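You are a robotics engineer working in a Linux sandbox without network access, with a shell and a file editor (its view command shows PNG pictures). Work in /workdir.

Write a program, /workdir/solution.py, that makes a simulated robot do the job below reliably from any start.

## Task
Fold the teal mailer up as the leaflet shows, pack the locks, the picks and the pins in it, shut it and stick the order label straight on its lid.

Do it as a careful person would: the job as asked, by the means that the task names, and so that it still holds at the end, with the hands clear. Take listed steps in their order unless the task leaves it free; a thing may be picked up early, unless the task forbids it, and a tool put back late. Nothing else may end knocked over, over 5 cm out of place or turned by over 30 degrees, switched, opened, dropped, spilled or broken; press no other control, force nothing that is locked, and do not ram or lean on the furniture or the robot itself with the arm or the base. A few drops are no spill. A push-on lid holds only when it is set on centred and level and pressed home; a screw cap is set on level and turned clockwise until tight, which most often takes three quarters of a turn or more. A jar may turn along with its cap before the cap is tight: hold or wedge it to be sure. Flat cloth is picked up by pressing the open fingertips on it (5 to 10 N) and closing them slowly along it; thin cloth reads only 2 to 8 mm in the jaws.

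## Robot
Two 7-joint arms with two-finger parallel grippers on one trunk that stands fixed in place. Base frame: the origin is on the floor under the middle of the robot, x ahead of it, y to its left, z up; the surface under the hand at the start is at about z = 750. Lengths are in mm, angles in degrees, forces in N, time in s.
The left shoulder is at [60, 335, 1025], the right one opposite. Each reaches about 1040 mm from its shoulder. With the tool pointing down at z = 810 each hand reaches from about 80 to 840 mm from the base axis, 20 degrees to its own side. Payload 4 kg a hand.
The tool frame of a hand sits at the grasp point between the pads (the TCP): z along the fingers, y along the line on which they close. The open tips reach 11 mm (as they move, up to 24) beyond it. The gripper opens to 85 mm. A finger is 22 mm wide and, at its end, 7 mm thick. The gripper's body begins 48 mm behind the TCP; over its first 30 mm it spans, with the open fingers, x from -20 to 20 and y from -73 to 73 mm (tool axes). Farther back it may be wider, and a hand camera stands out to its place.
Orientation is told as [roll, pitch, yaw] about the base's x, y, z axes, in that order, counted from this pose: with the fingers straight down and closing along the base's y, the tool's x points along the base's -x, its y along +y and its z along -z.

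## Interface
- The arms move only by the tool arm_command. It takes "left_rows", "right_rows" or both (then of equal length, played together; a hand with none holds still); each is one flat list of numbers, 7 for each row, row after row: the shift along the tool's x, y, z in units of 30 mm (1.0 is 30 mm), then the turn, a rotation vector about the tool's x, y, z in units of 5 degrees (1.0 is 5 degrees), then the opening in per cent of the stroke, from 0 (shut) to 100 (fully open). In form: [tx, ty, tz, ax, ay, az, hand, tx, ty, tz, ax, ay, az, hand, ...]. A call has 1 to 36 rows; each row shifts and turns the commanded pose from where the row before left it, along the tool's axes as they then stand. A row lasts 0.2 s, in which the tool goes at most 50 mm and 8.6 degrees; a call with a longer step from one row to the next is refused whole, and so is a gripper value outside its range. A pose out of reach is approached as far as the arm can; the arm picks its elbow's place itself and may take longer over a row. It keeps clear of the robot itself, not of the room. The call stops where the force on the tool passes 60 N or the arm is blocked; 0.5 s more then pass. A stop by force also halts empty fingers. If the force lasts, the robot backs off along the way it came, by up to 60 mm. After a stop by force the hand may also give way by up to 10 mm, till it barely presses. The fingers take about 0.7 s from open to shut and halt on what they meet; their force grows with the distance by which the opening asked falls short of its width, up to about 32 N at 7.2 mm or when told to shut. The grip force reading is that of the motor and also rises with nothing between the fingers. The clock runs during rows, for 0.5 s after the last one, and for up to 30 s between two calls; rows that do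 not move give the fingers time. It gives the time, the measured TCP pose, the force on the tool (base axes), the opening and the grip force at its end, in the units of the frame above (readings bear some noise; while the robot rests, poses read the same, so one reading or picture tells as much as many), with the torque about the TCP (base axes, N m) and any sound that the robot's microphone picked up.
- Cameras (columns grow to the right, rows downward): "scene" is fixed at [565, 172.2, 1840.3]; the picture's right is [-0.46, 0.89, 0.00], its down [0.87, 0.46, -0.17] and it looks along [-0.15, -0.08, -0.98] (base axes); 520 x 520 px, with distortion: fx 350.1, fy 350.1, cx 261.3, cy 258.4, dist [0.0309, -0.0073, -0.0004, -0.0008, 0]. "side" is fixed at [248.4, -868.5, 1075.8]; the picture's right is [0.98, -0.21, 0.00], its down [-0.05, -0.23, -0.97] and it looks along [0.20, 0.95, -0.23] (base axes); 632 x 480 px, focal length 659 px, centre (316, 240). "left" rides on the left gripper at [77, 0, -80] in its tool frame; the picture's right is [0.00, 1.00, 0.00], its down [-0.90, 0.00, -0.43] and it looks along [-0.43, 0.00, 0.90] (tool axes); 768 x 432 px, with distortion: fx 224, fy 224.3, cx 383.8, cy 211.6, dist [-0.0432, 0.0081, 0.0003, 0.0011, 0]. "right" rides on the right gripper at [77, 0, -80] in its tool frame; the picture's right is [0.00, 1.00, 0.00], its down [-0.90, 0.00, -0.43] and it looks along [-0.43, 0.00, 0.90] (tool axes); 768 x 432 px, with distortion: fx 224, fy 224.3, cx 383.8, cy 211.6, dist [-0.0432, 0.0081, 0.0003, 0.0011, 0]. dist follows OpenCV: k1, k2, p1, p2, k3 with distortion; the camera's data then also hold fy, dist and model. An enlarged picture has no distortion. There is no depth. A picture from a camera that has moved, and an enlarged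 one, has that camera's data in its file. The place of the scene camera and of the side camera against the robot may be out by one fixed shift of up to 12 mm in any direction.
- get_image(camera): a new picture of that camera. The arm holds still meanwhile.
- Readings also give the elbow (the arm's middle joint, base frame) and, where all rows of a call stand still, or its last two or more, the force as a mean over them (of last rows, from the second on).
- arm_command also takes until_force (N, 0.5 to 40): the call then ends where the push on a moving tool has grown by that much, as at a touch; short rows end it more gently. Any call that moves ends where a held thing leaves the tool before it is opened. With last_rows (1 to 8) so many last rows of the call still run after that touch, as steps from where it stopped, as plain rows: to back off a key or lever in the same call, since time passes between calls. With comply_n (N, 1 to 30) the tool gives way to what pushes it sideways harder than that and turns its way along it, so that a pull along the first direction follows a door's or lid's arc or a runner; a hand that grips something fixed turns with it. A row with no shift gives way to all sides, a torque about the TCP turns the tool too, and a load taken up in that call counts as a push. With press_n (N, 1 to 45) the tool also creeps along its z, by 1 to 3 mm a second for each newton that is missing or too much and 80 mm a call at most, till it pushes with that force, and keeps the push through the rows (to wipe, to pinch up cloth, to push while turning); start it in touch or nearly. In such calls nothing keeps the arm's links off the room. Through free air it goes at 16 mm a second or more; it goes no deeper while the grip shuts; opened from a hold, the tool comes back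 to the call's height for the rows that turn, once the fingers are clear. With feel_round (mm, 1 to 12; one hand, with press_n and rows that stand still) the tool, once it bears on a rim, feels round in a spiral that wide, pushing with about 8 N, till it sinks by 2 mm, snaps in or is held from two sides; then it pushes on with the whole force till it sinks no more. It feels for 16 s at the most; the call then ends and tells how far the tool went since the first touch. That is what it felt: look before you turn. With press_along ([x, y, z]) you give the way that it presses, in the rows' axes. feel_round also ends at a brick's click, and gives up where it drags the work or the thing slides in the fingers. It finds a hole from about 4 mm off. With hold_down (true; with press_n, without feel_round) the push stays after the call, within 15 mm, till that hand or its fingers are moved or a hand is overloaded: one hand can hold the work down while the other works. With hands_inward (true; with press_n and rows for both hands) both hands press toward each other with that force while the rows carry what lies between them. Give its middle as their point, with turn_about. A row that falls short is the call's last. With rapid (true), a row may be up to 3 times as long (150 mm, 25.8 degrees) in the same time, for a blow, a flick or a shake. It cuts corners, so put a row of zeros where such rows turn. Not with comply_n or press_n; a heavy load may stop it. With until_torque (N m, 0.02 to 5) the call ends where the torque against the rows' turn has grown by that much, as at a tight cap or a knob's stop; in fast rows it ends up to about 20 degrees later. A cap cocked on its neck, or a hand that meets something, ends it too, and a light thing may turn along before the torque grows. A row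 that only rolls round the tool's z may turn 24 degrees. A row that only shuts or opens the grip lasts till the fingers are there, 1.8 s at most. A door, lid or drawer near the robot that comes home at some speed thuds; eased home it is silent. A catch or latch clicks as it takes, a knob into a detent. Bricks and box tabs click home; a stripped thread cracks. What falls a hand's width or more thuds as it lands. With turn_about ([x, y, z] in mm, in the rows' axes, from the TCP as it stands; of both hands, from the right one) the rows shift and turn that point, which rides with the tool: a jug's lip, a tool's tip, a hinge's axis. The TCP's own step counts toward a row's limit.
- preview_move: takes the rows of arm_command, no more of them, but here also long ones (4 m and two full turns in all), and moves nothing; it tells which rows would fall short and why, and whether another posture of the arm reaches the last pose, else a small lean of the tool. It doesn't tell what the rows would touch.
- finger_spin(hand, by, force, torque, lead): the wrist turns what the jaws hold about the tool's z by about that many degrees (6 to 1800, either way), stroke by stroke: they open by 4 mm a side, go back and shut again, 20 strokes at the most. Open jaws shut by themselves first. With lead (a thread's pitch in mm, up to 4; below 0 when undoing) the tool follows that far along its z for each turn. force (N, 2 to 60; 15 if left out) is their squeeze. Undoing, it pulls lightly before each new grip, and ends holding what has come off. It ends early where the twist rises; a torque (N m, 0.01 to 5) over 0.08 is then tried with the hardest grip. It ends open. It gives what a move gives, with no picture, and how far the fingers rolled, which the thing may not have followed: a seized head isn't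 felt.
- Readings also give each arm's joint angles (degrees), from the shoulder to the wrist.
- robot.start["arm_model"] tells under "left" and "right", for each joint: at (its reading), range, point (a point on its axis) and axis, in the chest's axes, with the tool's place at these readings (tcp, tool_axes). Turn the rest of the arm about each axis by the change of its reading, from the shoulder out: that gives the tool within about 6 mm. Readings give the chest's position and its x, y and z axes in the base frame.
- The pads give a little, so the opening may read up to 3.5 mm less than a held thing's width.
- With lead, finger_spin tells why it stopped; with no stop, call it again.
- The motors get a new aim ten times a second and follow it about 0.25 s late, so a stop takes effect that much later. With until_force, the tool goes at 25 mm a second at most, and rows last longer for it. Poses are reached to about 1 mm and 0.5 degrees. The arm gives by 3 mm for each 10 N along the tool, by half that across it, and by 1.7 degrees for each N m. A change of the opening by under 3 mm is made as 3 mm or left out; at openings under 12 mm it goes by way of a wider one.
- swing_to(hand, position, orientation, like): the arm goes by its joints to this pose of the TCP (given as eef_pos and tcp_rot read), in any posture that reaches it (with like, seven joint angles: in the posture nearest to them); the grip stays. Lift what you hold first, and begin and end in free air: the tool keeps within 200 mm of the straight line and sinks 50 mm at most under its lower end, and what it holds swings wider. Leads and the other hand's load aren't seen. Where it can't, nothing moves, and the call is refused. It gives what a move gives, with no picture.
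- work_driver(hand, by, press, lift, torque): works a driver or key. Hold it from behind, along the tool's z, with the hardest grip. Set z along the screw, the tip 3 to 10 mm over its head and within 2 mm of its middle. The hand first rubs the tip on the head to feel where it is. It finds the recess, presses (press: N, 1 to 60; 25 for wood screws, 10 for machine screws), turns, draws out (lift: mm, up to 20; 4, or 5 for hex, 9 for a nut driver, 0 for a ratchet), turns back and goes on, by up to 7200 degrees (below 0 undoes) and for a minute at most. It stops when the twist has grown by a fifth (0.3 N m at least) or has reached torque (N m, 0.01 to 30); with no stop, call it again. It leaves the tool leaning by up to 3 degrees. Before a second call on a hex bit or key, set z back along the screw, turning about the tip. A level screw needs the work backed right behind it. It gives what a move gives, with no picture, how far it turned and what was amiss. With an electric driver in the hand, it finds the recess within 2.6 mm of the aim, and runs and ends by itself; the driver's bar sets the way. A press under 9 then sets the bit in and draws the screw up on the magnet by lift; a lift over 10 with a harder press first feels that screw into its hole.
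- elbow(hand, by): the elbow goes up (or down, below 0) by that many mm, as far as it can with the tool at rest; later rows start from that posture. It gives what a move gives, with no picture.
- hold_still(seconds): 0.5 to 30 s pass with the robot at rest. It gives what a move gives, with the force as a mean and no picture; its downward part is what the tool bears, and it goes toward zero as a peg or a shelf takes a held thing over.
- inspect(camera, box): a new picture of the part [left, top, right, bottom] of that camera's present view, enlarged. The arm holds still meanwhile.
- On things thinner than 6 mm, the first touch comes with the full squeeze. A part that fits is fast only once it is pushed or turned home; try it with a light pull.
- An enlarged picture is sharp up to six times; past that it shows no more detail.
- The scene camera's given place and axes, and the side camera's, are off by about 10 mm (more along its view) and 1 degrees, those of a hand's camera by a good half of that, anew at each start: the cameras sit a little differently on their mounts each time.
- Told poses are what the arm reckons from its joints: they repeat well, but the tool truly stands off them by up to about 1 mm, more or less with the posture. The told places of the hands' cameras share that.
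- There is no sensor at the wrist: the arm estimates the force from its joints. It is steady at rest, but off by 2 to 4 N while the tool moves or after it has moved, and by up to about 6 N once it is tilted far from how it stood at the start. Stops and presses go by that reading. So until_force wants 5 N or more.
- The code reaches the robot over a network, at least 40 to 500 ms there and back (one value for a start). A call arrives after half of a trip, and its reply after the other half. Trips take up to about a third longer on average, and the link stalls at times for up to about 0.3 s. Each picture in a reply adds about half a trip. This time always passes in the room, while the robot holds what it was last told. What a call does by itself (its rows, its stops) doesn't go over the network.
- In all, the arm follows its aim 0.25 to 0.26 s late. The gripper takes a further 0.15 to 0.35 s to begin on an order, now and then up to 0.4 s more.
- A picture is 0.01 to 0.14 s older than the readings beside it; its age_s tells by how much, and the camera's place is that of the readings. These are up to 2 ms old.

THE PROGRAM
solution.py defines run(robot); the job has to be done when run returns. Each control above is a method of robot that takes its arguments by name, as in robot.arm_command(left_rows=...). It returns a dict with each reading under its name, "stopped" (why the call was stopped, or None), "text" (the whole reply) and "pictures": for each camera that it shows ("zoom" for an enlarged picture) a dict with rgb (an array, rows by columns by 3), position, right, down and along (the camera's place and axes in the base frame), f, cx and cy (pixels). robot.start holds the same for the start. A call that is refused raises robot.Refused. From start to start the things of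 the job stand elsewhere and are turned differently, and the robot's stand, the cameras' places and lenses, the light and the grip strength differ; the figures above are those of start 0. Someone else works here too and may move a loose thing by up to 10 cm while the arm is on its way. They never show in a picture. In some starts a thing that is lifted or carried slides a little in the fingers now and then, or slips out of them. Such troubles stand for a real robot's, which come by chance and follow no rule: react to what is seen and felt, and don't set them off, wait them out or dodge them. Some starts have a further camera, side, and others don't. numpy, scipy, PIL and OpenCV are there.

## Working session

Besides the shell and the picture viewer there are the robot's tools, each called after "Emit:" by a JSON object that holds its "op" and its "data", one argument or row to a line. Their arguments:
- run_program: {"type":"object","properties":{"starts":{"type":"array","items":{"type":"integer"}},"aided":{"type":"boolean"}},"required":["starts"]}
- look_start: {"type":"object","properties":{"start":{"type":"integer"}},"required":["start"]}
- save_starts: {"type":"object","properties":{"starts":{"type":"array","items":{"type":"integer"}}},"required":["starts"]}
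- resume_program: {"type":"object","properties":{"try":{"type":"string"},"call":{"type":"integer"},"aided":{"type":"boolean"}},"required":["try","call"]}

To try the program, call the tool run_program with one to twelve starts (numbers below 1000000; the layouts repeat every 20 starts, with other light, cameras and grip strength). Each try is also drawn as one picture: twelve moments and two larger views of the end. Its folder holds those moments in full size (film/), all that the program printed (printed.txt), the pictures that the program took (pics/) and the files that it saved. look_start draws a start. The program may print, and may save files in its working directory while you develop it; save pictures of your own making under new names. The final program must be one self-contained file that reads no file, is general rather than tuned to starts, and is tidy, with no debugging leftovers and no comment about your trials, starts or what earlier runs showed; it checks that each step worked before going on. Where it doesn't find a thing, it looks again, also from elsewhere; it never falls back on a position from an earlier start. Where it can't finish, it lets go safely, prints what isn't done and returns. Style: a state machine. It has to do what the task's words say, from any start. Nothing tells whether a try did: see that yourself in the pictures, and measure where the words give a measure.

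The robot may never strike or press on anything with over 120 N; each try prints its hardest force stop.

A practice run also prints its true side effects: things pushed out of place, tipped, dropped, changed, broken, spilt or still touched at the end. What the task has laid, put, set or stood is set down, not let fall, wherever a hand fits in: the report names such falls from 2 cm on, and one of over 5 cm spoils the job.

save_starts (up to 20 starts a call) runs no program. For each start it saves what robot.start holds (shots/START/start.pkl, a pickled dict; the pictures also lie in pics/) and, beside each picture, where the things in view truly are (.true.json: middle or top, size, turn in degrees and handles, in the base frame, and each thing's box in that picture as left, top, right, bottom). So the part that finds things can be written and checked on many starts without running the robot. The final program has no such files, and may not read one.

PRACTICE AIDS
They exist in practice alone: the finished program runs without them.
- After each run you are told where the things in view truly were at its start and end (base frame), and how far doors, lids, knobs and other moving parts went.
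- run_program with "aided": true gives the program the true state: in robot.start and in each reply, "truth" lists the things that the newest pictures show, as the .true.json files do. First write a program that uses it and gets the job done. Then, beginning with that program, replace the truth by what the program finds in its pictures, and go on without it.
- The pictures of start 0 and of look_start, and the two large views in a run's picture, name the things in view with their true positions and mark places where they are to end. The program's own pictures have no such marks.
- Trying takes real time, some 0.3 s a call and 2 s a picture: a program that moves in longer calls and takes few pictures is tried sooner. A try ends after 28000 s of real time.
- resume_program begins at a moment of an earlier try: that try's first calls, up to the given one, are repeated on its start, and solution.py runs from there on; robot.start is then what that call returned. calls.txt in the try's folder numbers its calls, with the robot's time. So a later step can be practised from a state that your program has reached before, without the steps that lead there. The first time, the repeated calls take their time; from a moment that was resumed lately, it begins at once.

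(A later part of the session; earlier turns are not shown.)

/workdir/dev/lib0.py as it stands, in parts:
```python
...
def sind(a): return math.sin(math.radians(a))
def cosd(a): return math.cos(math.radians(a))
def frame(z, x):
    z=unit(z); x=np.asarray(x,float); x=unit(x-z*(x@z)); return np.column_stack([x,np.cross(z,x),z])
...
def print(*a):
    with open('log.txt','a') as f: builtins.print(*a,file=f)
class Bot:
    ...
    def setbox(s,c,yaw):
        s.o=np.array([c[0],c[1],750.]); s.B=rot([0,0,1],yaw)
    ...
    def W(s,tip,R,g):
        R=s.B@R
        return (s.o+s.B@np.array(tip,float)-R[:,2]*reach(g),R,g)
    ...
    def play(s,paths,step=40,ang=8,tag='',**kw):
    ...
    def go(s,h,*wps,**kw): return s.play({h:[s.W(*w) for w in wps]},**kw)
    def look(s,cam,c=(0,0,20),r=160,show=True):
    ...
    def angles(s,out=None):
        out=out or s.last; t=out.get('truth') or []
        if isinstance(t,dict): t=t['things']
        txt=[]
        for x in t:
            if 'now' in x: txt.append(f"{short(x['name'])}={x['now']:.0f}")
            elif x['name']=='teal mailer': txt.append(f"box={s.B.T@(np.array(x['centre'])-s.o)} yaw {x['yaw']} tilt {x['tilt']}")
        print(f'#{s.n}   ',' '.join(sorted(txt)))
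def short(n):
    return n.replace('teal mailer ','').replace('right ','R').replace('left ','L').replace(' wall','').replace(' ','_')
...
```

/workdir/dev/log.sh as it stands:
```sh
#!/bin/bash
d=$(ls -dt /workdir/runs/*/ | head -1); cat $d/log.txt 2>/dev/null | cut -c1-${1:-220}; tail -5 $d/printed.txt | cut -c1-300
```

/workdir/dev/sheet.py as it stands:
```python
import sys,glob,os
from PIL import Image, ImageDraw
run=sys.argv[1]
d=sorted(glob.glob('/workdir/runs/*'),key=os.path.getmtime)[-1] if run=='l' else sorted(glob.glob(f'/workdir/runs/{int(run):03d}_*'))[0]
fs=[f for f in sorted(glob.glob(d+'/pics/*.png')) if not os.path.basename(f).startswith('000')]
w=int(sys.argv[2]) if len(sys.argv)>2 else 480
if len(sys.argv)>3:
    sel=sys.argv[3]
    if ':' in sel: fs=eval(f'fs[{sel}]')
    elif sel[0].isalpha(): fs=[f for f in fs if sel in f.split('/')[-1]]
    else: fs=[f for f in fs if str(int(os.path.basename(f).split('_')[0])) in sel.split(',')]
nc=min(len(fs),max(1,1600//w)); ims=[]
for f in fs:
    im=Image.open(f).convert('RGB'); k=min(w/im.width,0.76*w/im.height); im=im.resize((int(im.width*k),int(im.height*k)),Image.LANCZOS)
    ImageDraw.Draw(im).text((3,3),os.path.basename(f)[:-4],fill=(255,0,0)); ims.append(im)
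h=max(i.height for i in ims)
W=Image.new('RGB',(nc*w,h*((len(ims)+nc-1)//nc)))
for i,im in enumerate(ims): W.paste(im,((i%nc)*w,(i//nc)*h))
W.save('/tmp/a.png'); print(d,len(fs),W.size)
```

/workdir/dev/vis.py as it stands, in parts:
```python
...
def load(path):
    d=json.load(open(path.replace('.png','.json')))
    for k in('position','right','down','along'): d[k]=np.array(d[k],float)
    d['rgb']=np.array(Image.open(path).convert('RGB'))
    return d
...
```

```bash
cd /workdir; python3 - <<'E'
s=open('dev/lib0.py').read()
s=s.replace("""        print(f'#{s.n}   ',' '.join(sorted(txt)))""","""        print(f'#{s.n}   ',' '.join(sorted(t for t in txt if not t.endswith(('=0','=-0')))))
        return {short(x['name']):x.get('now',x) for x in t}""")
open('dev/lib0.py','w').write(s)
E
cat > dev/e1.py <<'E'
def run(robot):
    b=Bot(robot); b.setbox([387,94],-90)
    RL=frame([sind(35),0,-cosd(35)],[-1,0,0])
    RR=frame([0,-sind(2),-cosd(2)],[0,-1,0])
    b.play({'left':[b.W([-150,0,200],RL,75)],'right':[b.W([60,-120,200],RR,0)]})
    b.go('left',([-40,5,20],RL,75))
    b.go('left',([-40,5,0],RL,75),step=5)
    for depth in (1.5,2.5,4):
        b.go('right',([30,-123,20],RR,0))
        b.go('right',([30,-123,-0.5],RR,0),step=5)
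        A=b.angles(); v0=(b.B.T@(np.array(A['teal_mailer']['centre'])-b.o))[1]
        b.go('right',([30,v0-117.5+depth,-0.5],RR,0),step=3)
        b.go('right',*[([30,v0-51.5-11-(55-depth)*cosd(a),55*sind(a)-0.5],RR,0) for a in (5,10,15,20)],step=10)
        A=b.angles()
        if A['front']>10: break
    b.look('side',[45,-80,20],100)
    b.go('right',([30,-130,55*sind(20)],RR,0),step=3); b.angles()
    b.look('side',[45,-80,20],100)
E
cat dev/lib0.py dev/e1.py > solution.py
```

```text
(no output)
```

Emit:
{"op": "run_program", "data": {
  "starts": [0],
  "aided": true
}}

```text
start 0: the program ran to its end; ended at 30 s after 18 calls; force stops 0; side effects: order box is still touched; picture: runs/006_start0/film.png
truly, at the start (base frame, mm): teal mailer middle [387.0, 94.0, 751.0], turned -90.0 degrees; locks middle [470.0, 456.0, 767.0], turned -99.0 degrees; teal mailer inside top [391.0, 94.0, 753.0], turned -90.0 degrees; picks middle [333.0, 484.0, 767.0], turned -97.0 degrees; pins middle [401.0, 470.0, 767.0], turned -106.0 degrees; order label middle [396.0, -253.0, 825.0], turned -89.0 degrees; goods board middle [401.0, 470.0, 754.0], turned -102.0 degrees; teal mailer right outer wall middle [387.0, -22.0, 751.0], turned to -0.0 degrees (shut 90.0, open 0.0); parcel middle [592.0, 620.0, 785.0], turned -90.0 degrees; teal mailer right front ear middle [310.0, -13.0, 751.0], turned to -0.0 degrees (shut 90.0, open 0.0); teal mailer right wall top middle [387.0, -53.0, 751.0], turned to -0.0 degrees (shut 90.0, open 0.0); teal mailer front wall middle [308.0, 94.0, 751.0], turned to 0.0 degrees (shut 90.0, open 0.0); teal mailer right back ear middle [465.0, -13.0, 751.0], turned to 0.0 degrees (shut 90.0, open 0.0); teal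 mailer back wall middle [466.0, 94.0, 751.0], turned to -0.0 degrees (shut 90.0, open 0.0); teal mailer right inner wall middle [387.0, -83.0, 751.0], turned to -0.0 degrees (shut 90.0, open 0.0); label cassette middle [620.0, 420.0, 774.0], turned -90.0 degrees
truly, at the end (base frame, mm): teal mailer middle [388.0, 94.0, 751.0], turned -90.0 degrees; locks middle [470.0, 456.0, 767.0], turned -99.0 degrees; teal mailer inside top [392.0, 94.0, 753.0], turned -90.0 degrees; picks middle [333.0, 484.0, 767.0], turned -97.0 degrees; pins middle [401.0, 470.0, 767.0], turned -106.0 degrees; order label middle [396.0, -253.0, 825.0], turned -89.0 degrees; teal mailer left outer wall middle [388.0, 210.0, 752.0], turned to 0.0 degrees (shut 90.0, open 0.0); teal mailer front wall middle [310.0, 93.0, 752.0], turned to 0.1 degrees (shut 90.0, open 0.0); teal mailer back wall middle [468.0, 94.0, 751.0], turned to -0.0 degrees (shut 90.0, open 0.0); teal mailer left back ear middle [465.0, 201.0, 752.0], turned to 0.0 degrees (shut 90.0, open 0.0); teal mailer left wall top middle [388.0, 241.0, 752.0], turned to -0.0 degrees (shut 90.0, open 0.0); teal mailer left front ear middle [310.0, 201.0, 752.0], turned to 0.0 degrees (shut 90.0, open 0.0); teal mailer right front ear middle [312.0, -14.0, 752.0], turned to -0.0 degrees (shut 90.0, open 0.0); teal mailer left inner wall middle [387.0, 271.0, 752.0], turned to -0.0 degrees (shut 90.0, open 0.0); teal mailer left lid wing middle [545.0, 192.0, 752.0], turned to 0.0 degrees (shut 90.0, open 0.0); teal mailer lid middle [545.0, 95.0, 752.0], turned to 0.0 degrees (shut 90.0, open 0.0)
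truly, parts that move: teal mailer right outer wall turns from 90 (shut) to 0 (open) degrees: -0 at the start, -0 to -0 on the way, 0 at the end; teal mailer right front ear turns from 90 (shut) to 0 (open) degrees: -0 at the start, -0 to -0 on the way, -0 at the end; teal mailer right wall top turns from 90 (shut) to 0 (open) degrees: -0 at the start, -0 to -0 on the way, -0 at the end; teal mailer front wall turns from 90 (shut) to 0 (open) degrees: 0 at the start, 0 to 0.9 on the way, 0.1 at the end; teal mailer right back ear turns from 90 (shut) to 0 (open) degrees: 0 at the start, 0 to 0 on the way, 0 at the end; teal mailer back wall turns from 90 (shut) to 0 (open) degrees: -0 at the start, -0 to -0 on the way, -0 at the end; teal mailer right inner wall turns from 90 (shut) to 0 (open) degrees: -0 at the start, -0 to -0 on the way, -0 at the end; teal mailer left wall top turns from 90 (shut) to 0 (open) degrees: -0 at the start, -0 to -0 on the way, -0 at the end
```

```bash
cd /workdir; dev/log.sh; python3 dev/sheet.py l 530
```

```text
#1  l aim [-150.   -0.  200.] got [-149.5   -0.5  199.5] 0.2deg F [0.4 1.  2.4] op 64.4 
#1  r aim [  60. -120.  200.] got [  60.2 -120.   200. ] 0.2deg F [ 1.1 -0.4 -0.9] op 0.0 
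#2  l aim [-40.   5.  20.] got [-40.4   4.   19.5] 0.3deg F [ 1.1 -0.2  3.2] op 64.4 
#3  l aim [-40.   5.   0.] got [-40.8   5.2   8.6] 0.2deg F [-2.7 -1.9 26.9] op 64.4 
#4  r aim [  30. -123.   20.] got [  29.9 -123.1   20. ] 0.2deg F [ 0.8 -0.6 -0.7] op 0.0 
#5  r aim [  30.  -123.    -0.5] got [  30.5 -123.1    0.2] 0.2deg F [ 0.6 -1.3  0.4] op 0.0 
#5    box=[0. 1. 1.] yaw -90.0 tilt 0
#6  r aim [  30.  -115.    -0.5] got [  30.3 -117.1    0.1] 0.1deg F [ 1.8 -4.9  0.3] op 0.0 
#7  r aim [  30.  -111.8   18.3] got [  30.9 -112.    19. ] 0.1deg F [ 0.3 -0.9 -0.7] op 0.0 
#7    box=[0. 1. 1.] yaw -90.0 tilt 0 front=1
#8  r aim [  30. -123.   20.] got [  31.  -122.9   20.2] 0.2deg F [-0.6 -0.8 -0.1] op 0.0 
#9  r aim [  30.  -123.    -0.5] got [  31.  -123.1   -0.3] 0.1deg F [-0.4  0.3  1.9] op 0.0 
#9    box=[0. 1. 1.] yaw -90.0 tilt 0 front=1
#10  r aim [  30.  -114.    -0.5] got [  30.3 -116.6   -0.1] 0.1deg F [-1.  -4.3  1.5] op 0.0 
#11  r aim [  30.  -110.8   18.3] got [  30.3 -111.5   18.3] 0.1deg F [-0.6 -0.2 -0.2] op 0.0 
#11    box=[0. 1. 1.] yaw -90.0 tilt 0 front=1
#12  r aim [  30. -123.   20.] got [  30.8 -123.2   20.3] 0.2deg F [-0.3  0.2 -0.1] op 0.0 
#13  r aim [  30.  -123.    -0.5] got [  30.8 -124.    -0.1] 0.1deg F [ 0.1 -0.7  0.1] op 0.0 
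#13    box=[0. 1. 1.] yaw -90.0 tilt 0 front=1
#14  r aim [  30.  -112.5   -0.5] got [  30.2 -116.3    0.1] 0.3deg F [-0.  -6.3  0.8] op 0.0 
#15  r aim [  30.  -109.4   18.3] got [  30.6 -110.2   18.8] 0.1deg F [-0.6 -0.6 -0.6] op 0.0 
#15    box=[0. 1. 1.] yaw -90.0 tilt 0
#16    box=[0. 1. 1.] yaw -90.0 tilt 0
#17  r aim [  30.  -130.    18.8] got [  30.8 -131.2   19.9] 0.1deg F [-0.2 -0.5  0.3] op 0.0 
#17    box=[0. 1. 1.] yaw -90.0 tilt 0
#18    box=[0. 1. 1.] yaw -90.0 tilt 0
/workdir/runs/006_start0 2 (1060, 402)
```

```bash
cd /workdir; cat > dev/e1.py <<'E'
def run(robot):
    b=Bot(robot); b.setbox([387,94],-90)
    RL=frame([sind(35),0,-cosd(35)],[-1,0,0])
    RR=frame([0,-sind(2),-cosd(2)],[0,-1,0])
    b.play({'left':[b.W([-150,0,200],RL,75)],'right':[b.W([60,-120,200],RR,0)]})
    b.go('left',([-40,5,20],RL,75))
    b.go('left',([-40,5,2],RL,75),step=5)
    def tryit(name,R,g,off,depth,u=45,z0=0):
        print('---',name)
        b.go('right',([u,-112.5-off,20],R,g))
        b.go('right',([u,-112.5-off,z0-0.5],R,g),step=5)
        b.go('right',([u,-106-off+depth,z0-0.5],R,g),step=3)
        b.look('side',[u,-106,10],28)
        for a in (2,4,6,10,15):
            b.go('right',([u,-51-off-(55-depth)*cosd(a),z0+55*sind(a)-0.5],R,g),step=10)
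            A=b.angles()
            if a==4: b.look('side',[u,-106,10],28)
        if A['front']>8:
            b.look('side',[45,-80,20],100)
            return True
    if tryit('narrow',RR,0,11,3): return
    b.go('right',([45,-125,40],RR,0))
    R2=frame([0,-sind(2),-cosd(2)],[-1,0,0])
    R2=frame([0,-sind(2),-cosd(2)],[1,0,0])
    b.go('right',([90,-125,100],frame([0,0,-1],[0,-1,0]),0))
    Rm=frame([0,0,-1],[-1,0,0])
    b.go('right',([150,-125,150],Rm,0),([150,-125,150],frame([0,0,-1],[0,1,0]),0),([150,-125,150],R2,0),([45,-125,60],R2,0))
    if tryit('outer',R2,0,7,3): return
    b.go('right',([45,-125,40],R2,0))
    R3=frame([0,sind(4),-cosd(4)],[1,0,0])
    if tryit('inner',R3,60,-25.5,3,z0=2.2): return
E
cat dev/lib0.py dev/e1.py > solution.py
```

```text
(no output)
```

Emit:
{"op": "run_program", "data": {
  "starts": [0],
  "aided": true
}}

```text
start 0: the program ran to its end; ended at 56 s after 38 calls; force stops 0; side effects: order box is still touched; picture: runs/007_start0/film.png
truly, at the start (base frame, mm): teal mailer middle [387.0, 94.0, 751.0], turned -90.0 degrees; locks middle [470.0, 456.0, 767.0], turned -99.0 degrees; teal mailer inside top [391.0, 94.0, 753.0], turned -90.0 degrees; picks middle [333.0, 484.0, 767.0], turned -97.0 degrees; pins middle [401.0, 470.0, 767.0], turned -106.0 degrees; order label middle [396.0, -253.0, 825.0], turned -89.0 degrees; goods board middle [401.0, 470.0, 754.0], turned -102.0 degrees; teal mailer right outer wall middle [387.0, -22.0, 751.0], turned to -0.0 degrees (shut 90.0, open 0.0); parcel middle [592.0, 620.0, 785.0], turned -90.0 degrees; teal mailer right front ear middle [310.0, -13.0, 751.0], turned to -0.0 degrees (shut 90.0, open 0.0); teal mailer right wall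 top middle [387.0, -53.0, 751.0], turned to -0.0 degrees (shut 90.0, open 0.0); teal mailer front wall middle [308.0, 94.0, 751.0], turned to 0.0 degrees (shut 90.0, open 0.0); teal mailer right back ear middle [465.0, -13.0, 751.0], turned to 0.0 degrees (shut 90.0, open 0.0); teal mailer back wall middle [466.0, 94.0, 751.0], turned to -0.0 degrees (shut 90.0, open 0.0); teal mailer right inner wall middle [387.0, -83.0, 751.0], turned to -0.0 degrees (shut 90.0, open 0.0); label cassette middle [620.0, 420.0, 774.0], turned -90.0 degrees
truly, at the end (base frame, mm): teal mailer middle [388.0, 94.0, 751.0], turned -89.0 degrees; locks middle [470.0, 456.0, 767.0], turned -99.0 degrees; teal mailer inside top [392.0, 94.0, 753.0], turned -89.0 degrees; picks middle [333.0, 484.0, 767.0], turned -97.0 degrees; pins middle [401.0, 470.0, 767.0], turned -106.0 degrees; order label middle [396.0, -253.0, 825.0], turned -89.0 degrees; teal mailer front wall middle [310.0, 93.0, 752.0], turned to 0.4 degrees (shut 90.0, open 0.0); teal mailer left outer wall middle [387.0, 210.0, 751.0], turned to 0.0 degrees (shut 90.0, open 0.0); teal mailer right front ear middle [312.0, -14.0, 752.0], turned to 0.0 degrees (shut 90.0, open 0.0); teal mailer back wall middle [467.0, 94.0, 751.0], turned to 0.0 degrees (shut 90.0, open 0.0); teal mailer left back ear middle [465.0, 202.0, 752.0], turned to 0.0 degrees (shut 90.0, open 0.0); teal mailer left wall top middle [387.0, 241.0, 752.0], turned to -0.0 degrees (shut 90.0, open 0.0); teal mailer left front ear middle [310.0, 200.0, 752.0], turned to 0.0 degrees (shut 90.0, open 0.0); teal mailer right outer wall middle [389.0, -22.0, 752.0], turned to 0.0 degrees (shut 90.0, open 0.0); teal mailer left inner wall middle [387.0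, 271.0, 751.0], turned to -0.0 degrees (shut 90.0, open 0.0); teal mailer right wall top middle [390.0, -53.0, 752.0], turned to -0.0 degrees (shut 90.0, open 0.0)
truly, parts that move: teal mailer right outer wall turns from 90 (shut) to 0 (open) degrees: -0 at the start, -0 to -0 on the way, 0 at the end; teal mailer right front ear turns from 90 (shut) to 0 (open) degrees: -0 at the start, -0 to -0 on the way, 0 at the end; teal mailer right wall top turns from 90 (shut) to 0 (open) degrees: -0 at the start, -0 to -0 on the way, -0 at the end; teal mailer front wall turns from 90 (shut) to 0 (open) degrees: 0 at the start, 0 to 5.4 on the way, 0.4 at the end; teal mailer right back ear turns from 90 (shut) to 0 (open) degrees: 0 at the start, 0 to 0 on the way, 0 at the end; teal mailer back wall turns from 90 (shut) to 0 (open) degrees: -0 at the start, -0 to -0 on the way, 0 at the end; teal mailer right inner wall turns from 90 (shut) to 0 (open) degrees: -0 at the start, -0 to -0 on the way, -0 at the end; teal mailer left wall top turns from 90 (shut) to 0 (open) degrees: -0 at the start, -0 to -0 on the way, -0 at the end
```

```bash
cd /workdir; dev/log.sh; python3 dev/sheet.py l 530
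```

```text
#1  l aim [-150.   -0.  200.] got [-149.5   -0.5  199.5] 0.2deg F [0.4 1.  2.4] op 64.4 
#1  r aim [  60. -120.  200.] got [  60.2 -120.   200. ] 0.2deg F [ 1.1 -0.4 -0.9] op 0.0 
#2  l aim [-40.   5.  20.] got [-40.4   4.   19.5] 0.3deg F [ 1.1 -0.2  3.2] op 64.4 
#3  l aim [-40.   5.   2.] got [-40.5   5.2   8.9] 0.2deg F [-2.1 -1.2 22.7] op 64.1 
--- narrow
#4  r aim [  45.  -123.5   20. ] got [  45.1 -123.8   20.1] 0.2deg F [ 0.7 -0.2 -0.4] op 0.0 
#5  r aim [  45.  -123.5   -0.5] got [  45.7 -123.4   -0. ] 0.2deg F [ 0.6 -1.3  0.6] op 0.0 
#6  r aim [  45.  -114.    -0.5] got [  45.7 -116.5    0.2] 0.3deg F [ 1.4 -5.2  0.8] op 0.0 
#7    box=[0. 1. 1.] yaw -90.0 tilt 0
#8  r aim [  45.  -114.     1.4] got [  45.7 -116.4    0.7] 0.3deg F [ 1.  -4.3 -0.2] op 0.0 
#8    box=[0. 1. 1.] yaw -90.0 tilt 0
#9  r aim [  45.  -113.9    3.3] got [  45.6 -116.5    2.5] 0.3deg F [ 0.7 -4.  -0.9] op 0.0 
#9    box=[0. 1. 1.] yaw -90.0 tilt 0 front=2
#10    box=[0. 1. 1.] yaw -90.0 tilt 0 front=3
#11  r aim [  45.  -113.7    5.2] got [  46.2 -116.3    4.9] 0.3deg F [ 1.  -3.6 -0.6] op 0.0 
#11    box=[0. 1. 1.] yaw -90.0 tilt 0 front=4
#12  r aim [  45.  -113.2    9.1] got [  45.6 -112.4    9.5] 0.1deg F [ 0.7 -0.6  0.9] op 0.0 
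#12    box=[0. 1. 1.] yaw -90.0 tilt 0 front=1
#13  r aim [  45.  -112.2   13.7] got [  45.2 -112.3   13.6] 0.1deg F [ 0.6 -0.4  1. ] op 0.0 
#13    box=[0. 1. 1.] yaw -90.0 tilt 0 front=1
#14  r aim [  45. -125.   40.] got [  45.7 -125.1   40.5] 0.2deg F [-0.4  0.  -0.2] op 0.0 
#15  r aim [  90. -125.  100.] got [  90.8 -124.6  101.3] 0.2deg F [-0.2 -0.9 -0.5] op 0.0 
#17  r aim [  45. -125.   60.] got [  45.8 -125.2   60.2] 0.3deg F [-0.4 -0.6  0.2] op 0.0 
--- outer
#18  r aim [  45.  -119.5   20. ] got [  45.7 -119.5   20.3] 0.3deg F [-0.4 -0.2  1. ] op 0.0 
#19  r aim [  45.  -119.5   -0.5] got [  46.  -119.8   -0.1] 0.3deg F [-0.3 -0.9  0.8] op 0.0 
#20  r aim [  45.  -110.    -0.5] got [  45.7 -111.3   -0. ] 0.5deg F [-1.4 -2.8  0.4] op 0.0 
#21    box=[0. 1. 1.] yaw -90.0 tilt 0 front=1
#22  r aim [  45.  -110.     1.4] got [  45.9 -111.     1.8] 0.4deg F [ 0.2 -3.2  0.3] op 0.0 
#22    box=[0. 1. 1.] yaw -90.0 tilt 0 front=3
#23  r aim [  45.  -109.9    3.3] got [  45.7 -110.9    3.6] 0.4deg F [ 0.3 -3.3 -0.6] op 0.0 
#23    box=[0. 1. 1.] yaw -90.0 tilt 0 front=4
#24    box=[0. 1. 1.] yaw -90.0 tilt 0 front=4
#25  r aim [  45.  -109.7    5.2] got [  45.  -109.6    6.1] 0.2deg F [-0.2 -0.5  0.6] op 0.0 
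#25    box=[0. 1. 1.] yaw -90.0 tilt 0 front=1
#26  r aim [  45.  -109.2    9.1] got [  45.5 -109.2   10.2] 0.3deg F [ 0.8 -1.   0.1] op 0.0 
#26    box=[0. 1. 1.] yaw -90.0 tilt 0 front=1
#27  r aim [  45.  -108.2   13.7] got [  45.9 -107.7   14.3] 0.2deg F [ 0.6 -0.8  0.4] op 0.0 
#27    box=[0. 1. 1.] yaw -90.0 tilt 0 front=1
#28  r aim [  45. -125.   40.] got [  45.2 -125.    40.5] 0.3deg F [-0.8 -1.2  0. ] op 0.0 
--- inner
#29  r aim [ 45. -87.  20.] got [ 46.2 -87.3  20.7] 0.1deg F [-1.3 -0.8 -0.7] op 50.8 
#30  r aim [ 45.  -87.    1.7] got [ 45.7 -87.2   1.8] 0.2deg F [-1.4 -1.4  1.7] op 50.8 
#31  r aim [ 45.  -77.5   1.7] got [ 45.7 -79.3   2.2] 0.4deg F [-0.9 -4.1  0.9] op 51.1 
#32    box=[0. 1. 1.] yaw -90.0 tilt 0 front=1
#33  r aim [ 45.  -77.5   3.6] got [ 45.7 -79.1   3.4] 0.5deg F [-0.7 -4.5 -0.2] op 51.1 
#33    box=[0. 1. 1.] yaw -90.0 tilt 0 front=2
#34  r aim [ 45.  -77.4   5.5] got [ 45.8 -79.    4.7] 0.4deg F [-0.7 -4.1 -0.5] op 51.1 
#34    box=[0. 1. 1.] yaw -90.0 tilt 0 front=3
#35    box=[0. 1. 1.] yaw -90.0 tilt 0 front=3
#36  r aim [ 45.  -77.2   7.4] got [ 45.8 -78.9   6.7] 0.4deg F [-1.  -4.  -1.5] op 51.1 
#36    box=[0. 1. 1.] yaw -89.0 tilt 0 front=5
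#37  r aim [ 45.  -76.7  11.3] got [ 45.4 -76.7  11.9] 0.1deg F [-0.3 -0.8  0.4] op 50.8 
#37    box=[0. 1. 1.] yaw -89.0 tilt 0
#38  r aim [ 45.  -75.7  15.9] got [ 45.5 -75.9  16.1] 0.2deg F [ 0.4 -0.5  0.1] op 50.8 
#38    box=[0. 1. 1.] yaw -89.0 tilt 0
/workdir/runs/007_start0 6 (1590, 804)
```

View /tmp/a.png

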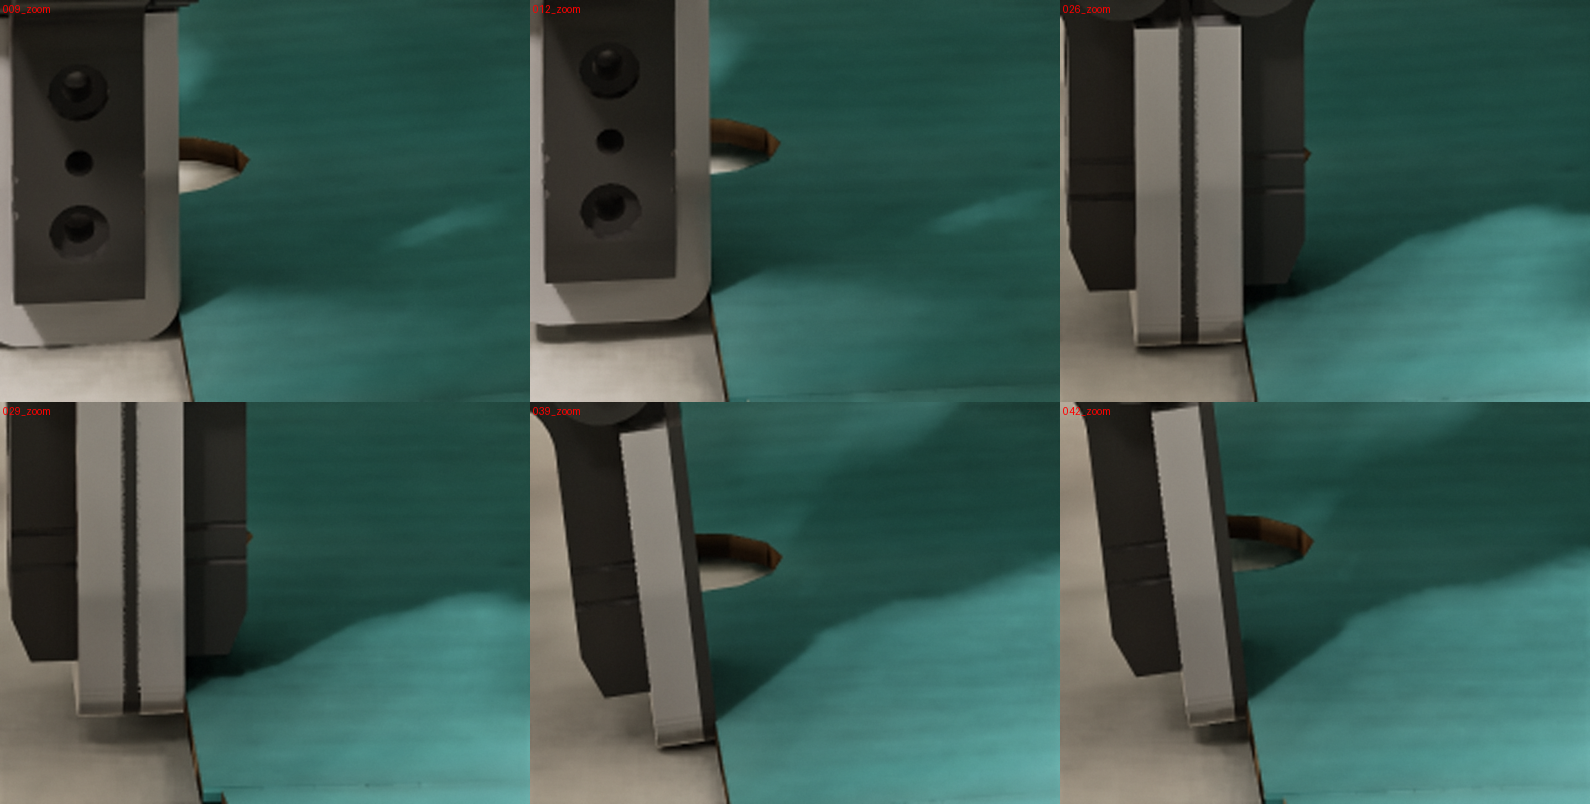

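```bash
cd /workdir; cat > dev/e1.py <<'E'
def run(robot):
    b=Bot(robot); b.setbox([387,94],-90)
    RL=frame([sind(35),0,-cosd(35)],[-1,0,0])
    RR=frame([0,-sind(1),-cosd(1)],[0,-1,0])
    b.play({'left':[b.W([-150,0,200],RL,75)],'right':[b.W([60,-120,200],RR,0)]})
    b.go('left',([-40,5,20],RL,75))
    b.go('left',([-40,5,0],RL,75),step=5)
    def tryit(name,R,g,off,depth,u=25,z0=0):
        print('---',name)
        b.go('right',([u,-111-off,20],R,g))
        b.go('right',([u,-111-off,z0-0.5],R,g),step=5)
        b.go('right',([u,-106-off+depth,z0-0.5],R,g),step=3)
        for a in (3,6,9,12,16,20,25,30):
            b.go('right',([u,-51-off-(55-depth)*cosd(a),z0+55*sind(a)-0.5],R,g),step=2)
            A=b.angles()
            if A['front']<a-6: return
        b.look('side',[45,-80,20],100)
        b.go('right',([u,-130,z0+55*sind(a)-0.5],R,g),step=5);b.angles()
        b.r.hold_still(seconds=10); b.look('side',[45,-80,20],100)
        return True
    if tryit('narrow',RR,0,11,7): return
    if tryit('narrow',RR,0,11,11): return
E
cat dev/lib0.py dev/e1.py > solution.py
```

```text
(no output)
```

Emit:
{"op": "run_program", "data": {
  "starts": [0],
  "aided": true
}}

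```text
start 0: the program ran to its end; ended at 31 s after 19 calls; force stops 0; side effects: order box is still touched; picture: runs/008_start0/film.png
truly, at the start (base frame, mm): teal mailer middle [387.0, 94.0, 751.0], turned -90.0 degrees; locks middle [470.0, 456.0, 767.0], turned -99.0 degrees; teal mailer inside top [391.0, 94.0, 753.0], turned -90.0 degrees; picks middle [333.0, 484.0, 767.0], turned -97.0 degrees; pins middle [401.0, 470.0, 767.0], turned -106.0 degrees; order label middle [396.0, -253.0, 825.0], turned -89.0 degrees; goods board middle [401.0, 470.0, 754.0], turned -102.0 degrees; teal mailer right outer wall middle [387.0, -22.0, 751.0], turned to -0.0 degrees (shut 90.0, open 0.0); parcel middle [592.0, 620.0, 785.0], turned -90.0 degrees; teal mailer right front ear middle [310.0, -13.0, 751.0], turned to -0.0 degrees (shut 90.0, open 0.0); teal mailer right wall top middle [387.0, -53.0, 751.0], turned to -0.0 degrees (shut 90.0, open 0.0); teal mailer front wall middle [308.0, 94.0, 751.0], turned to 0.0 degrees (shut 90.0, open 0.0); teal mailer right back ear middle [465.0, -13.0, 751.0], turned to 0.0 degrees (shut 90.0, open 0.0); teal mailer back wall middle [466.0, 94.0, 751.0], turned to -0.0 degrees (shut 90.0, open 0.0); teal mailer right inner wall middle [387.0, -83.0, 751.0], turned to -0.0 degrees (shut 90.0, open 0.0); label cassette middle [620.0, 420.0, 774.0], turned -90.0 degrees
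truly, at the end (base frame, mm): teal mailer middle [394.0, 95.0, 751.0], turned -88.0 degrees; locks middle [470.0, 456.0, 767.0], turned -99.0 degrees; teal mailer inside top [398.0, 95.0, 753.0], turned -88.0 degrees; picks middle [333.0, 484.0, 767.0], turned -97.0 degrees; pins middle [401.0, 470.0, 767.0], turned -106.0 degrees; order label middle [396.0, -253.0, 825.0], turned -89.0 degrees; teal mailer front wall middle [315.0, 91.0, 751.0], turned to 0.0 degrees (shut 90.0, open 0.0); teal mailer left outer wall middle [389.0, 210.0, 752.0], turned to 0.0 degrees (shut 90.0, open 0.0); teal mailer back wall middle [473.0, 98.0, 751.0], turned to -0.0 degrees (shut 90.0, open 0.0); teal mailer left back ear middle [467.0, 205.0, 752.0], turned to 0.0 degrees (shut 90.0, open 0.0); teal mailer right front ear middle [320.0, -16.0, 752.0], turned to 0.0 degrees (shut 90.0, open 0.0); teal mailer left wall top middle [388.0, 241.0, 752.0], turned to -0.0 degrees (shut 90.0, open 0.0); teal mailer left front ear middle [312.0, 199.0, 752.0], turned to 0.0 degrees (shut 90.0, open 0.0); teal mailer left inner wall middle [386.0, 271.0, 752.0], turned to -0.0 degrees (shut 90.0, open 0.0); teal mailer right outer wall middle [398.0, -21.0, 751.0], turned to -0.0 degrees (shut 90.0, open 0.0); teal mailer left lid wing middle [547.0, 198.0, 752.0], turned to 0.0 degrees (shut 90.0, open 0.0)
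truly, parts that move: teal mailer right outer wall turns from 90 (shut) to 0 (open) degrees: -0 at the start, -0 to -0 on the way, -0 at the end; teal mailer right front ear turns from 90 (shut) to 0 (open) degrees: -0 at the start, -0 to -0 on the way, 0 at the end; teal mailer right wall top turns from 90 (shut) to 0 (open) degrees: -0 at the start, -0 to -0 on the way, -0 at the end; teal mailer front wall turns from 90 (shut) to 0 (open) degrees: 0 at the start, 0 to 9.5 on the way, 0 at the end; teal mailer right back ear turns from 90 (shut) to 0 (open) degrees: 0 at the start, 0 to 0 on the way, 0 at the end; teal mailer back wall turns from 90 (shut) to 0 (open) degrees: -0 at the start, -0 to -0 on the way, -0 at the end; teal mailer right inner wall turns from 90 (shut) to 0 (open) degrees: -0 at the start, -0 to -0 on the way, -0 at the end; teal mailer left wall top turns from 90 (shut) to 0 (open) degrees: -0 at the start, -0 to -0 on the way, -0 at the end
```

```bash
cd /workdir; dev/log.sh
```

```text
#1  l aim [-150.   -0.  200.] got [-149.    -0.1  199.8] 0.3deg F [0.9 0.8 2. ] op 64.4 
#1  r aim [  60. -120.  200.] got [  60.  -120.5  199.5] 0.3deg F [ 1.  -0.6 -0.8] op 0.0 
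#2  l aim [-40.   5.  20.] got [-40.3   5.7  19.8] 0.2deg F [ 1.3 -0.8  2.8] op 64.4 
#3  l aim [-40.   5.   0.] got [-40.5   5.9   8.7] 0.2deg F [-2.4 -3.4 24.1] op 64.4 
--- narrow
#4  r aim [  25. -122.   20.] got [  25.2 -122.3   20.1] 0.1deg F [-0.  -1.8 -0.1] op 0.0 
#5  r aim [  25.  -122.    -0.5] got [  25.8 -122.1   -0.2] 0.1deg F [ 0.3 -0.8  1. ] op 0.0 
#6  r aim [  25.  -110.    -0.5] got [  26.5 -115.    -0.1] 0.5deg F [ 1.7 -8.7  3. ] op 0.0 
#7  r aim [  25.  -109.9    2.4] got [  26.6 -114.5    1.2] 0.7deg F [ 1.9 -7.4 -0.1] op 0.0 
#7    box=[0. 3. 1.] yaw -89.0 tilt 0 front=2
#8  r aim [  25.  -109.7    5.2] got [  26.7 -114.1    3.2] 0.7deg F [ 1.4 -6.9 -0.5] op 0.0 
#8    box=[0. 3. 1.] yaw -89.0 tilt 0 front=4
#9  r aim [  25.  -109.4    8.1] got [  26.5 -113.8    5.9] 0.7deg F [ 1.6 -7.3 -1.3] op 0.0 
#9    box=[0. 3. 1.] yaw -89.0 tilt 0 front=6
#10  r aim [  25.  -109.    10.9] got [  26.7 -113.4    9.1] 0.7deg F [ 0.9 -6.9 -1.4] op 0.0 
#10    box=[0. 3. 1.] yaw -89.0 tilt 0 front=10
#11  r aim [  25.  -108.1   14.7] got [  25.3 -108.1   14.9] 0.1deg F [ 0.4 -0.5  1.2] op 0.0 
#11    box=[0. 3. 1.] yaw -89.0 tilt 0
--- narrow
#12  r aim [  25. -122.   20.] got [  25.8 -121.1   20.4] 0.2deg F [-0.8 -1.   0.8] op 0.0 
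#13  r aim [  25.  -122.    -0.5] got [  26.1 -122.    -0.2] 0.1deg F [ 0.1 -0.6  1.5] op 0.0 
#14  r aim [  25.  -106.    -0.5] got [  25.8 -113.1   -0.2] 0.7deg F [  0.4 -10.8   4.4] op 0.0 
#15  r aim [  25.  -105.9    2.4] got [  26.5 -110.8    0.5] 0.7deg F [-0.  -7.8 -0.2] op 0.0 
#15    box=[-1.  6.  1.] yaw -88.0 tilt 0
#16  r aim [  25.  -105.8    5.2] got [  26.6 -110.7    3.6] 0.7deg F [-0.3 -6.7 -1.3] op 0.0 
#16    box=[-1.  6.  1.] yaw -88.0 tilt 0 front=4
#17  r aim [  25.  -105.5    8.1] got [  26.8 -109.5    6.1] 0.6deg F [ 0.8 -6.5 -1.9] op 0.0 
#17    box=[-1.  6.  1.] yaw -88.0 tilt 0 front=6
#18  r aim [  25.  -105.    10.9] got [  27.  -109.3    8.6] 0.7deg F [ 1.4 -6.5 -2.4] op 0.0 
#18    box=[-1.  7.  1.] yaw -88.0 tilt 0 front=9
#19  r aim [  25.  -104.3   14.7] got [  25.3 -104.1   14.5] 0.2deg F [-1.  -0.1  0.3] op 0.0 
#19    box=[-1.  7.  1.] yaw -88.0 tilt 0
```

```bash
cd /workdir; python3 - <<'E'
s=open('dev/lib0.py').read()
s=s[:s.index("CAMS={")]
open('dev/lib0.py','w').write(s)
E
cat > dev/mk.py <<'E'
import sys,pickle
n=int(sys.argv[2]); st=pickle.load(open(f'/workdir/shots/{n}/start.pkl','rb'))
c={k:[p['position'].tolist(),p['right'].tolist(),p['down'].tolist(),p['along'].tolist(),p['f'],p['cx'],p['cy']] for k,p in st['pictures'].items() if k in('scene','side')}
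src=open('/workdir/dev/lib0.py').read()+f"CAMS={{k:[np.array(x) for x in v] for k,v in {c!r}.items()}}\n"+open(f'/workdir/dev/{sys.argv[1]}.py').read()
open('/workdir/solution.py','w').write(src)
E
cat > dev/e2.py <<'E'
def run(robot):
    b=Bot(robot); b.setbox([489,36],-99)
    RL=frame([sind(35),0,-cosd(35)],[-1,0,0])
    RR=frame([0,sind(40),-cosd(40)],[0,-1,0])
    b.play({'left':[b.W([-150,0,200],RL,75)],'right':[b.W([160,-120,200],frame([0,0,-1],[0,-1,0]),0)]})
    b.go('left',([-40,5,20],RL,75))
    b.go('left',([-40,5,5],RL,75),step=5)
    b.setbox([489-85,36],-90)
    b.go('left',([-40,5,5],RL,75),step=10)
    A=b.angles(); b.setbox(A['teal_mailer']['centre'],A['teal_mailer']['yaw'])
    b.go('left',([-60,5,30],RL,30),([-60,25,20],RL,30))
    b.go('left',([-60,25,2],RL,30),step=5)
    b.go('right',([35,-140,60],RR,0),([35,-140,-25],RR,0))
    b.look('side',[35,-80,20],100)
    # the finger's upper corner runs on an arc of 45 mm
    def at(a,r=45):
        t=40
        R=frame([0,sind(t),-cosd(t)],[0,-1,0])
        c=np.array([35,-51.5-r*cosd(a)-1.4*sind(a),1.4+r*sind(a)-1.4*cosd(a)])
        return (c+R[:,0]*11,R,0)
    b.go('right',at(-12,56),step=10)
    for seq in ([5,10,15,20,30,0],[30,45,60,20],[60,75,90,40],[90,105,120,70],[135,150,90]):
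        for a in seq:
            b.go('right',at(a,56 if a<55 else 45),step=5); b.angles()
        if a==40: b.look('side',[35,-60,30],100)
    b.look('side',[35,-60,30],100)
    b.go('right',at(40,50),step=10); b.angles()
    robot.hold_still(seconds=20);b.look('side',[35,-60,30],100)
E
python3 dev/mk.py e2 4
```

```text
(no output)
```

Emit:
{"op": "run_program", "data": {
  "starts": [4],
  "aided": true
}}

```text
start 4: the program ran to its end; ended at 73 s after 35 calls; force stops 0; side effects: order box is still touched; picture: runs/009_start4/film.png
truly, at the start (base frame, mm): teal mailer middle [489.0, 36.0, 751.0], turned -99.0 degrees; locks middle [543.0, 450.0, 767.0], turned -12.0 degrees; teal mailer inside top [493.0, 35.0, 753.0], turned -99.0 degrees; picks middle [507.0, 315.0, 767.0], turned -10.0 degrees; pins middle [525.0, 383.0, 767.0], turned -19.0 degrees; order label middle [478.0, -306.0, 825.0], turned -90.0 degrees; goods board middle [525.0, 383.0, 754.0], turned -15.0 degrees; teal mailer left inner wall middle [517.0, 211.0, 751.0], turned to -0.0 degrees (shut 90.0, open 0.0); label cassette middle [720.0, 370.0, 774.0], turned -90.0 degrees; teal mailer left wall top middle [512.0, 181.0, 751.0], turned to -0.0 degrees (shut 90.0, open 0.0); teal mailer right outer wall middle [471.0, -79.0, 751.0], turned to -0.0 degrees (shut 90.0, open 0.0); teal mailer right wall top middle [467.0, -109.0, 751.0], turned to -0.0 degrees (shut 90.0, open 0.0); teal mailer right inner wall middle [462.0, -139.0, 751.0], turned to -0.0 degrees (shut 90.0, open 0.0); teal mailer right front ear middle [396.0, -58.0, 751.0], turned to -0.0 degrees (shut 90.0, open 0.0); teal mailer left outer wall middle [507.0, 151.0, 751.0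], turned to -0.0 degrees (shut 90.0, open 0.0); teal mailer right back ear middle [549.0, -82.0, 751.0], turned to 0.0 degrees (shut 90.0, open 0.0)
truly, at the end (base frame, mm): teal mailer middle [439.0, 35.0, 751.0], turned -89.0 degrees; locks middle [543.0, 450.0, 767.0], turned -12.0 degrees; teal mailer inside top [443.0, 36.0, 753.0], turned -89.0 degrees; picks middle [507.0, 315.0, 767.0], turned -10.0 degrees; pins middle [525.0, 383.0, 767.0], turned -19.0 degrees; order label middle [478.0, -306.0, 825.0], turned -90.0 degrees; teal mailer left outer wall middle [437.0, 151.0, 751.0], turned to 0.0 degrees (shut 90.0, open 0.0); teal mailer front wall middle [360.0, 34.0, 751.0], turned to -0.0 degrees (shut 90.0, open 0.0); teal mailer left back ear middle [515.0, 144.0, 752.0], turned to 0.0 degrees (shut 90.0, open 0.0); teal mailer left wall top middle [437.0, 182.0, 752.0], turned to -0.0 degrees (shut 90.0, open 0.0); teal mailer right front ear middle [363.0, -73.0, 752.0], turned to 0.0 degrees (shut 90.0, open 0.0); teal mailer back wall middle [518.0, 36.0, 751.0], turned to 0.0 degrees (shut 90.0, open 0.0); teal mailer left inner wall middle [437.0, 212.0, 752.0], turned to -0.0 degrees (shut 90.0, open 0.0); teal mailer left front ear middle [360.0, 142.0, 752.0], turned to 0.0 degrees (shut 90.0, open 0.0); teal mailer left lid wing middle [595.0, 134.0, 752.0], turned to 0.0 degrees (shut 90.0, open 0.0); teal mailer right outer wall middle [440.0, -81.0, 752.0], turned to 0.1 degrees (shut 90.0, open 0.0)
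truly, parts that move: teal mailer left inner wall turns from 90 (shut) to 0 (open) degrees: -0 at the start, -0 to -0 on the way, -0 at the end; teal mailer left wall top turns from 90 (shut) to 0 (open) degrees: -0 at the start, -0 to -0 on the way, -0 at the end; teal mailer right outer wall turns from 90 (shut) to 0 (open) degrees: -0 at the start, -0 to 0.1 on the way, 0.1 at the end; teal mailer right wall top turns from 90 (shut) to 0 (open) degrees: -0 at the start, -0 to -0 on the way, 0 at the end; teal mailer right inner wall turns from 90 (shut) to 0 (open) degrees: -0 at the start, -0 to -0 on the way, -0 at the end; teal mailer right front ear turns from 90 (shut) to 0 (open) degrees: -0 at the start, -0 to -0 on the way, 0 at the end; teal mailer left outer wall turns from 90 (shut) to 0 (open) degrees: -0 at the start, -0 to -0 on the way, 0 at the end; teal mailer right back ear turns from 90 (shut) to 0 (open) degrees: 0 at the start, 0 to 0 on the way, 0 at the end
```

```bash
cd /workdir; dev/log.sh; python3 dev/sheet.py l 400
```

```text
#1  l aim [-150.   -0.  200.] got [-150.3    0.1  200.5] 0.3deg F [-1.5 -1.4 -2.1] op 64.4 
#1  r aim [ 160. -120.  200.] got [ 160.5 -120.6  200.1] 0.1deg F [ 0.1  0.  -0.1] op 0.0 
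#2  l aim [-40.   5.  20.] got [-39.6   4.   19.5] 0.3deg F [-1.5 -2.7 -1.3] op 64.4 
#3  l aim [-40.   5.   5.] got [-39.8   4.8   8.6] 0.1deg F [-1.6 -4.4  6.1] op 64.8 
#4  l aim [-40.   5.   5.] got [-39.7   7.7   8.2] 0.7deg F [-2.   1.9  5.4] op 65.2 
#4    box=[ 1. 35.  2.] yaw -89.0 tilt 0
#5  l aim [-60.  25.  20.] got [-59.8  24.6  19.6] 0.3deg F [-1.9 -2.4 -2. ] op 25.6 
#6  l aim [-60.  25.   2.] got [-59.7  24.8   8.6] 0.4deg F [-5.4 -3.8 13.9] op 26.0 
#7  r aim [  35. -140.  -25.] got [  35.3 -140.2  -25.8] 0.2deg F [ 1.2 -0.1 -1.7] op 0.0 
#8    box=[-1.  0.  1.] yaw -89.0 tilt 0
#9  r aim [  35.  -114.4  -18.7] got [  35.2 -113.9  -18.6] 0.3deg F [-0.  -0.1 -2.1] op 0.0 
#10  r aim [  35.  -115.8   -2.2] got [  35.2 -115.8   -2.2] 0.3deg F [ 0.4  0.4 -2.1] op 0.0 
#10    box=[-1.  0.  1.] yaw -89.0 tilt 0
#11  r aim [  35.  -115.3    2.7] got [  35.1 -114.9    2.3] 0.3deg F [-0.6 -0.3 -1.3] op 0.0 
#11    box=[-1.  0.  1.] yaw -89.0 tilt 0
#12  r aim [  35.  -114.4    7.5] got [  35.1 -114.3    7.7] 0.3deg F [-1.2 -1.1 -2.6] op 0.0 
#12    box=[-1.  0.  1.] yaw -89.0 tilt 0
#13  r aim [  35.  -113.    12.2] got [  34.9 -113.2   12.2] 0.3deg F [ 0.   0.  -2.2] op 0.0 
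#13    box=[-1.  0.  1.] yaw -89.0 tilt 0
#14  r aim [  35.  -109.1   21.1] got [  35.5 -108.8   21.1] 0.3deg F [-0.7  0.2 -2.6] op 0.0 
#14    box=[-1.  0.  1.] yaw -89.0 tilt 0
#15  r aim [  35.  -115.9   -7.1] got [  34.9 -115.8   -7.9] 0.2deg F [ 0.5 -0.  -2.8] op 0.0 
#15    box=[-1.  0.  1.] yaw -89.0 tilt 0
#16  r aim [  35.  -109.1   21.1] got [  35.7 -108.8   20.9] 0.3deg F [-0.6 -0.4 -1.7] op 0.0 
#16    box=[-1.  0.  1.] yaw -89.0 tilt 0
#17  r aim [  35.  -100.5   32.9] got [  35.  -100.2   32.9] 0.3deg F [-0.9 -0.9 -2.5] op 0.0 
#17    box=[-1.  0.  1.] yaw -89.0 tilt 0
#18  r aim [ 35.  -83.6  32.6] got [ 35.7 -83.2  32.5] 0.3deg F [-1.5 -0.8 -1.2] op 0.0 
#18    box=[-1.  0.  1.] yaw -89.0 tilt 0
#19  r aim [  35.  -113.    12.2] got [  35.4 -112.8   11.7] 0.2deg F [-0.1  0.5 -1. ] op 0.0 
#19    box=[-1.  0.  1.] yaw -89.0 tilt 0
#20  r aim [ 35.  -83.6  32.6] got [ 35.2 -82.8  32.4] 0.3deg F [-0.1 -0.2 -2.3] op 0.0 
#20    box=[-1.  0.  1.] yaw -89.0 tilt 0
#21  r aim [ 35.  -72.9  37.4] got [ 34.8 -72.7  37. ] 0.3deg F [-0.4  0.2 -1.4] op 0.0 
#21    box=[-1.  0.  1.] yaw -89.0 tilt 0
#22  r aim [ 35.  -61.3  39.3] got [ 35.4 -60.8  39.2] 0.3deg F [ 0.7 -1.  -2.2] op 0.0 
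#22    box=[-1.  0.  1.] yaw -89.0 tilt 0
#23  r aim [  35.  -103.7   29.3] got [  35.1 -103.5   29.8] 0.2deg F [-0.4  0.3 -1.9] op 0.0 
#23    box=[-1.  0.  1.] yaw -89.0 tilt 0
#24    box=[-1.  0.  1.] yaw -89.0 tilt 0
#25  r aim [ 35.  -61.3  39.3] got [ 34.8 -61.1  38.8] 0.3deg F [-0.6  0.2 -2.7] op 0.0 
#25    box=[-1.  0.  1.] yaw -89.0 tilt 0
#26  r aim [ 35.  -49.6  38.2] got [ 35.  -49.8  37.4] 0.3deg F [-1.5 -0.6 -1.8] op 0.0 
#26    box=[-1.  0.  1.] yaw -89.0 tilt 0
#27  r aim [ 35.  -38.6  34. ] got [ 35.4 -38.   33.2] 0.1deg F [-0.4  0.2 -0.9] op 0.0 
#27    box=[-1.  0.  1.] yaw -89.0 tilt 0
#28  r aim [ 35.  -76.6  36.1] got [ 35.7 -77.   35.9] 0.2deg F [-0.6  0.  -0.8] op 0.0 
#28    box=[-1.  0.  1.] yaw -89.0 tilt 0
#29  r aim [ 35.  -29.1  27.1] got [ 35.8 -28.7  27.3] 0.3deg F [-0.1 -2.1 -1.2] op 0.0 
#29    box=[-1.  0.  1.] yaw -89.0 tilt 0
#30  r aim [ 35.  -21.7  18. ] got [ 34.8 -21.8  18.5] 0.2deg F [-0.8 -0.6 -1.2] op 0.0 
#30    box=[-1.  0.  1.] yaw -89.0 tilt 0
#31  r aim [ 35.  -61.3  39.3] got [ 35.1 -61.9  39.8] 0.3deg F [-0.2 -0.4 -2.3] op 0.0 
#31    box=[-1.  0.  1.] yaw -89.0 tilt 0
#32    box=[-1.  0.  1.] yaw -89.0 tilt 0
#33  r aim [ 35.  -99.1  25.4] got [  34.8 -100.1   25.5] 0.2deg F [ 0.7 -0.  -2.6] op 0.0 
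#33    box=[-1.  0.  1.] yaw -89.0 tilt 0
#34    box=[0. 0. 1.] yaw -89.0 tilt 0
/workdir/runs/009_start4 4 (1600, 303)
```

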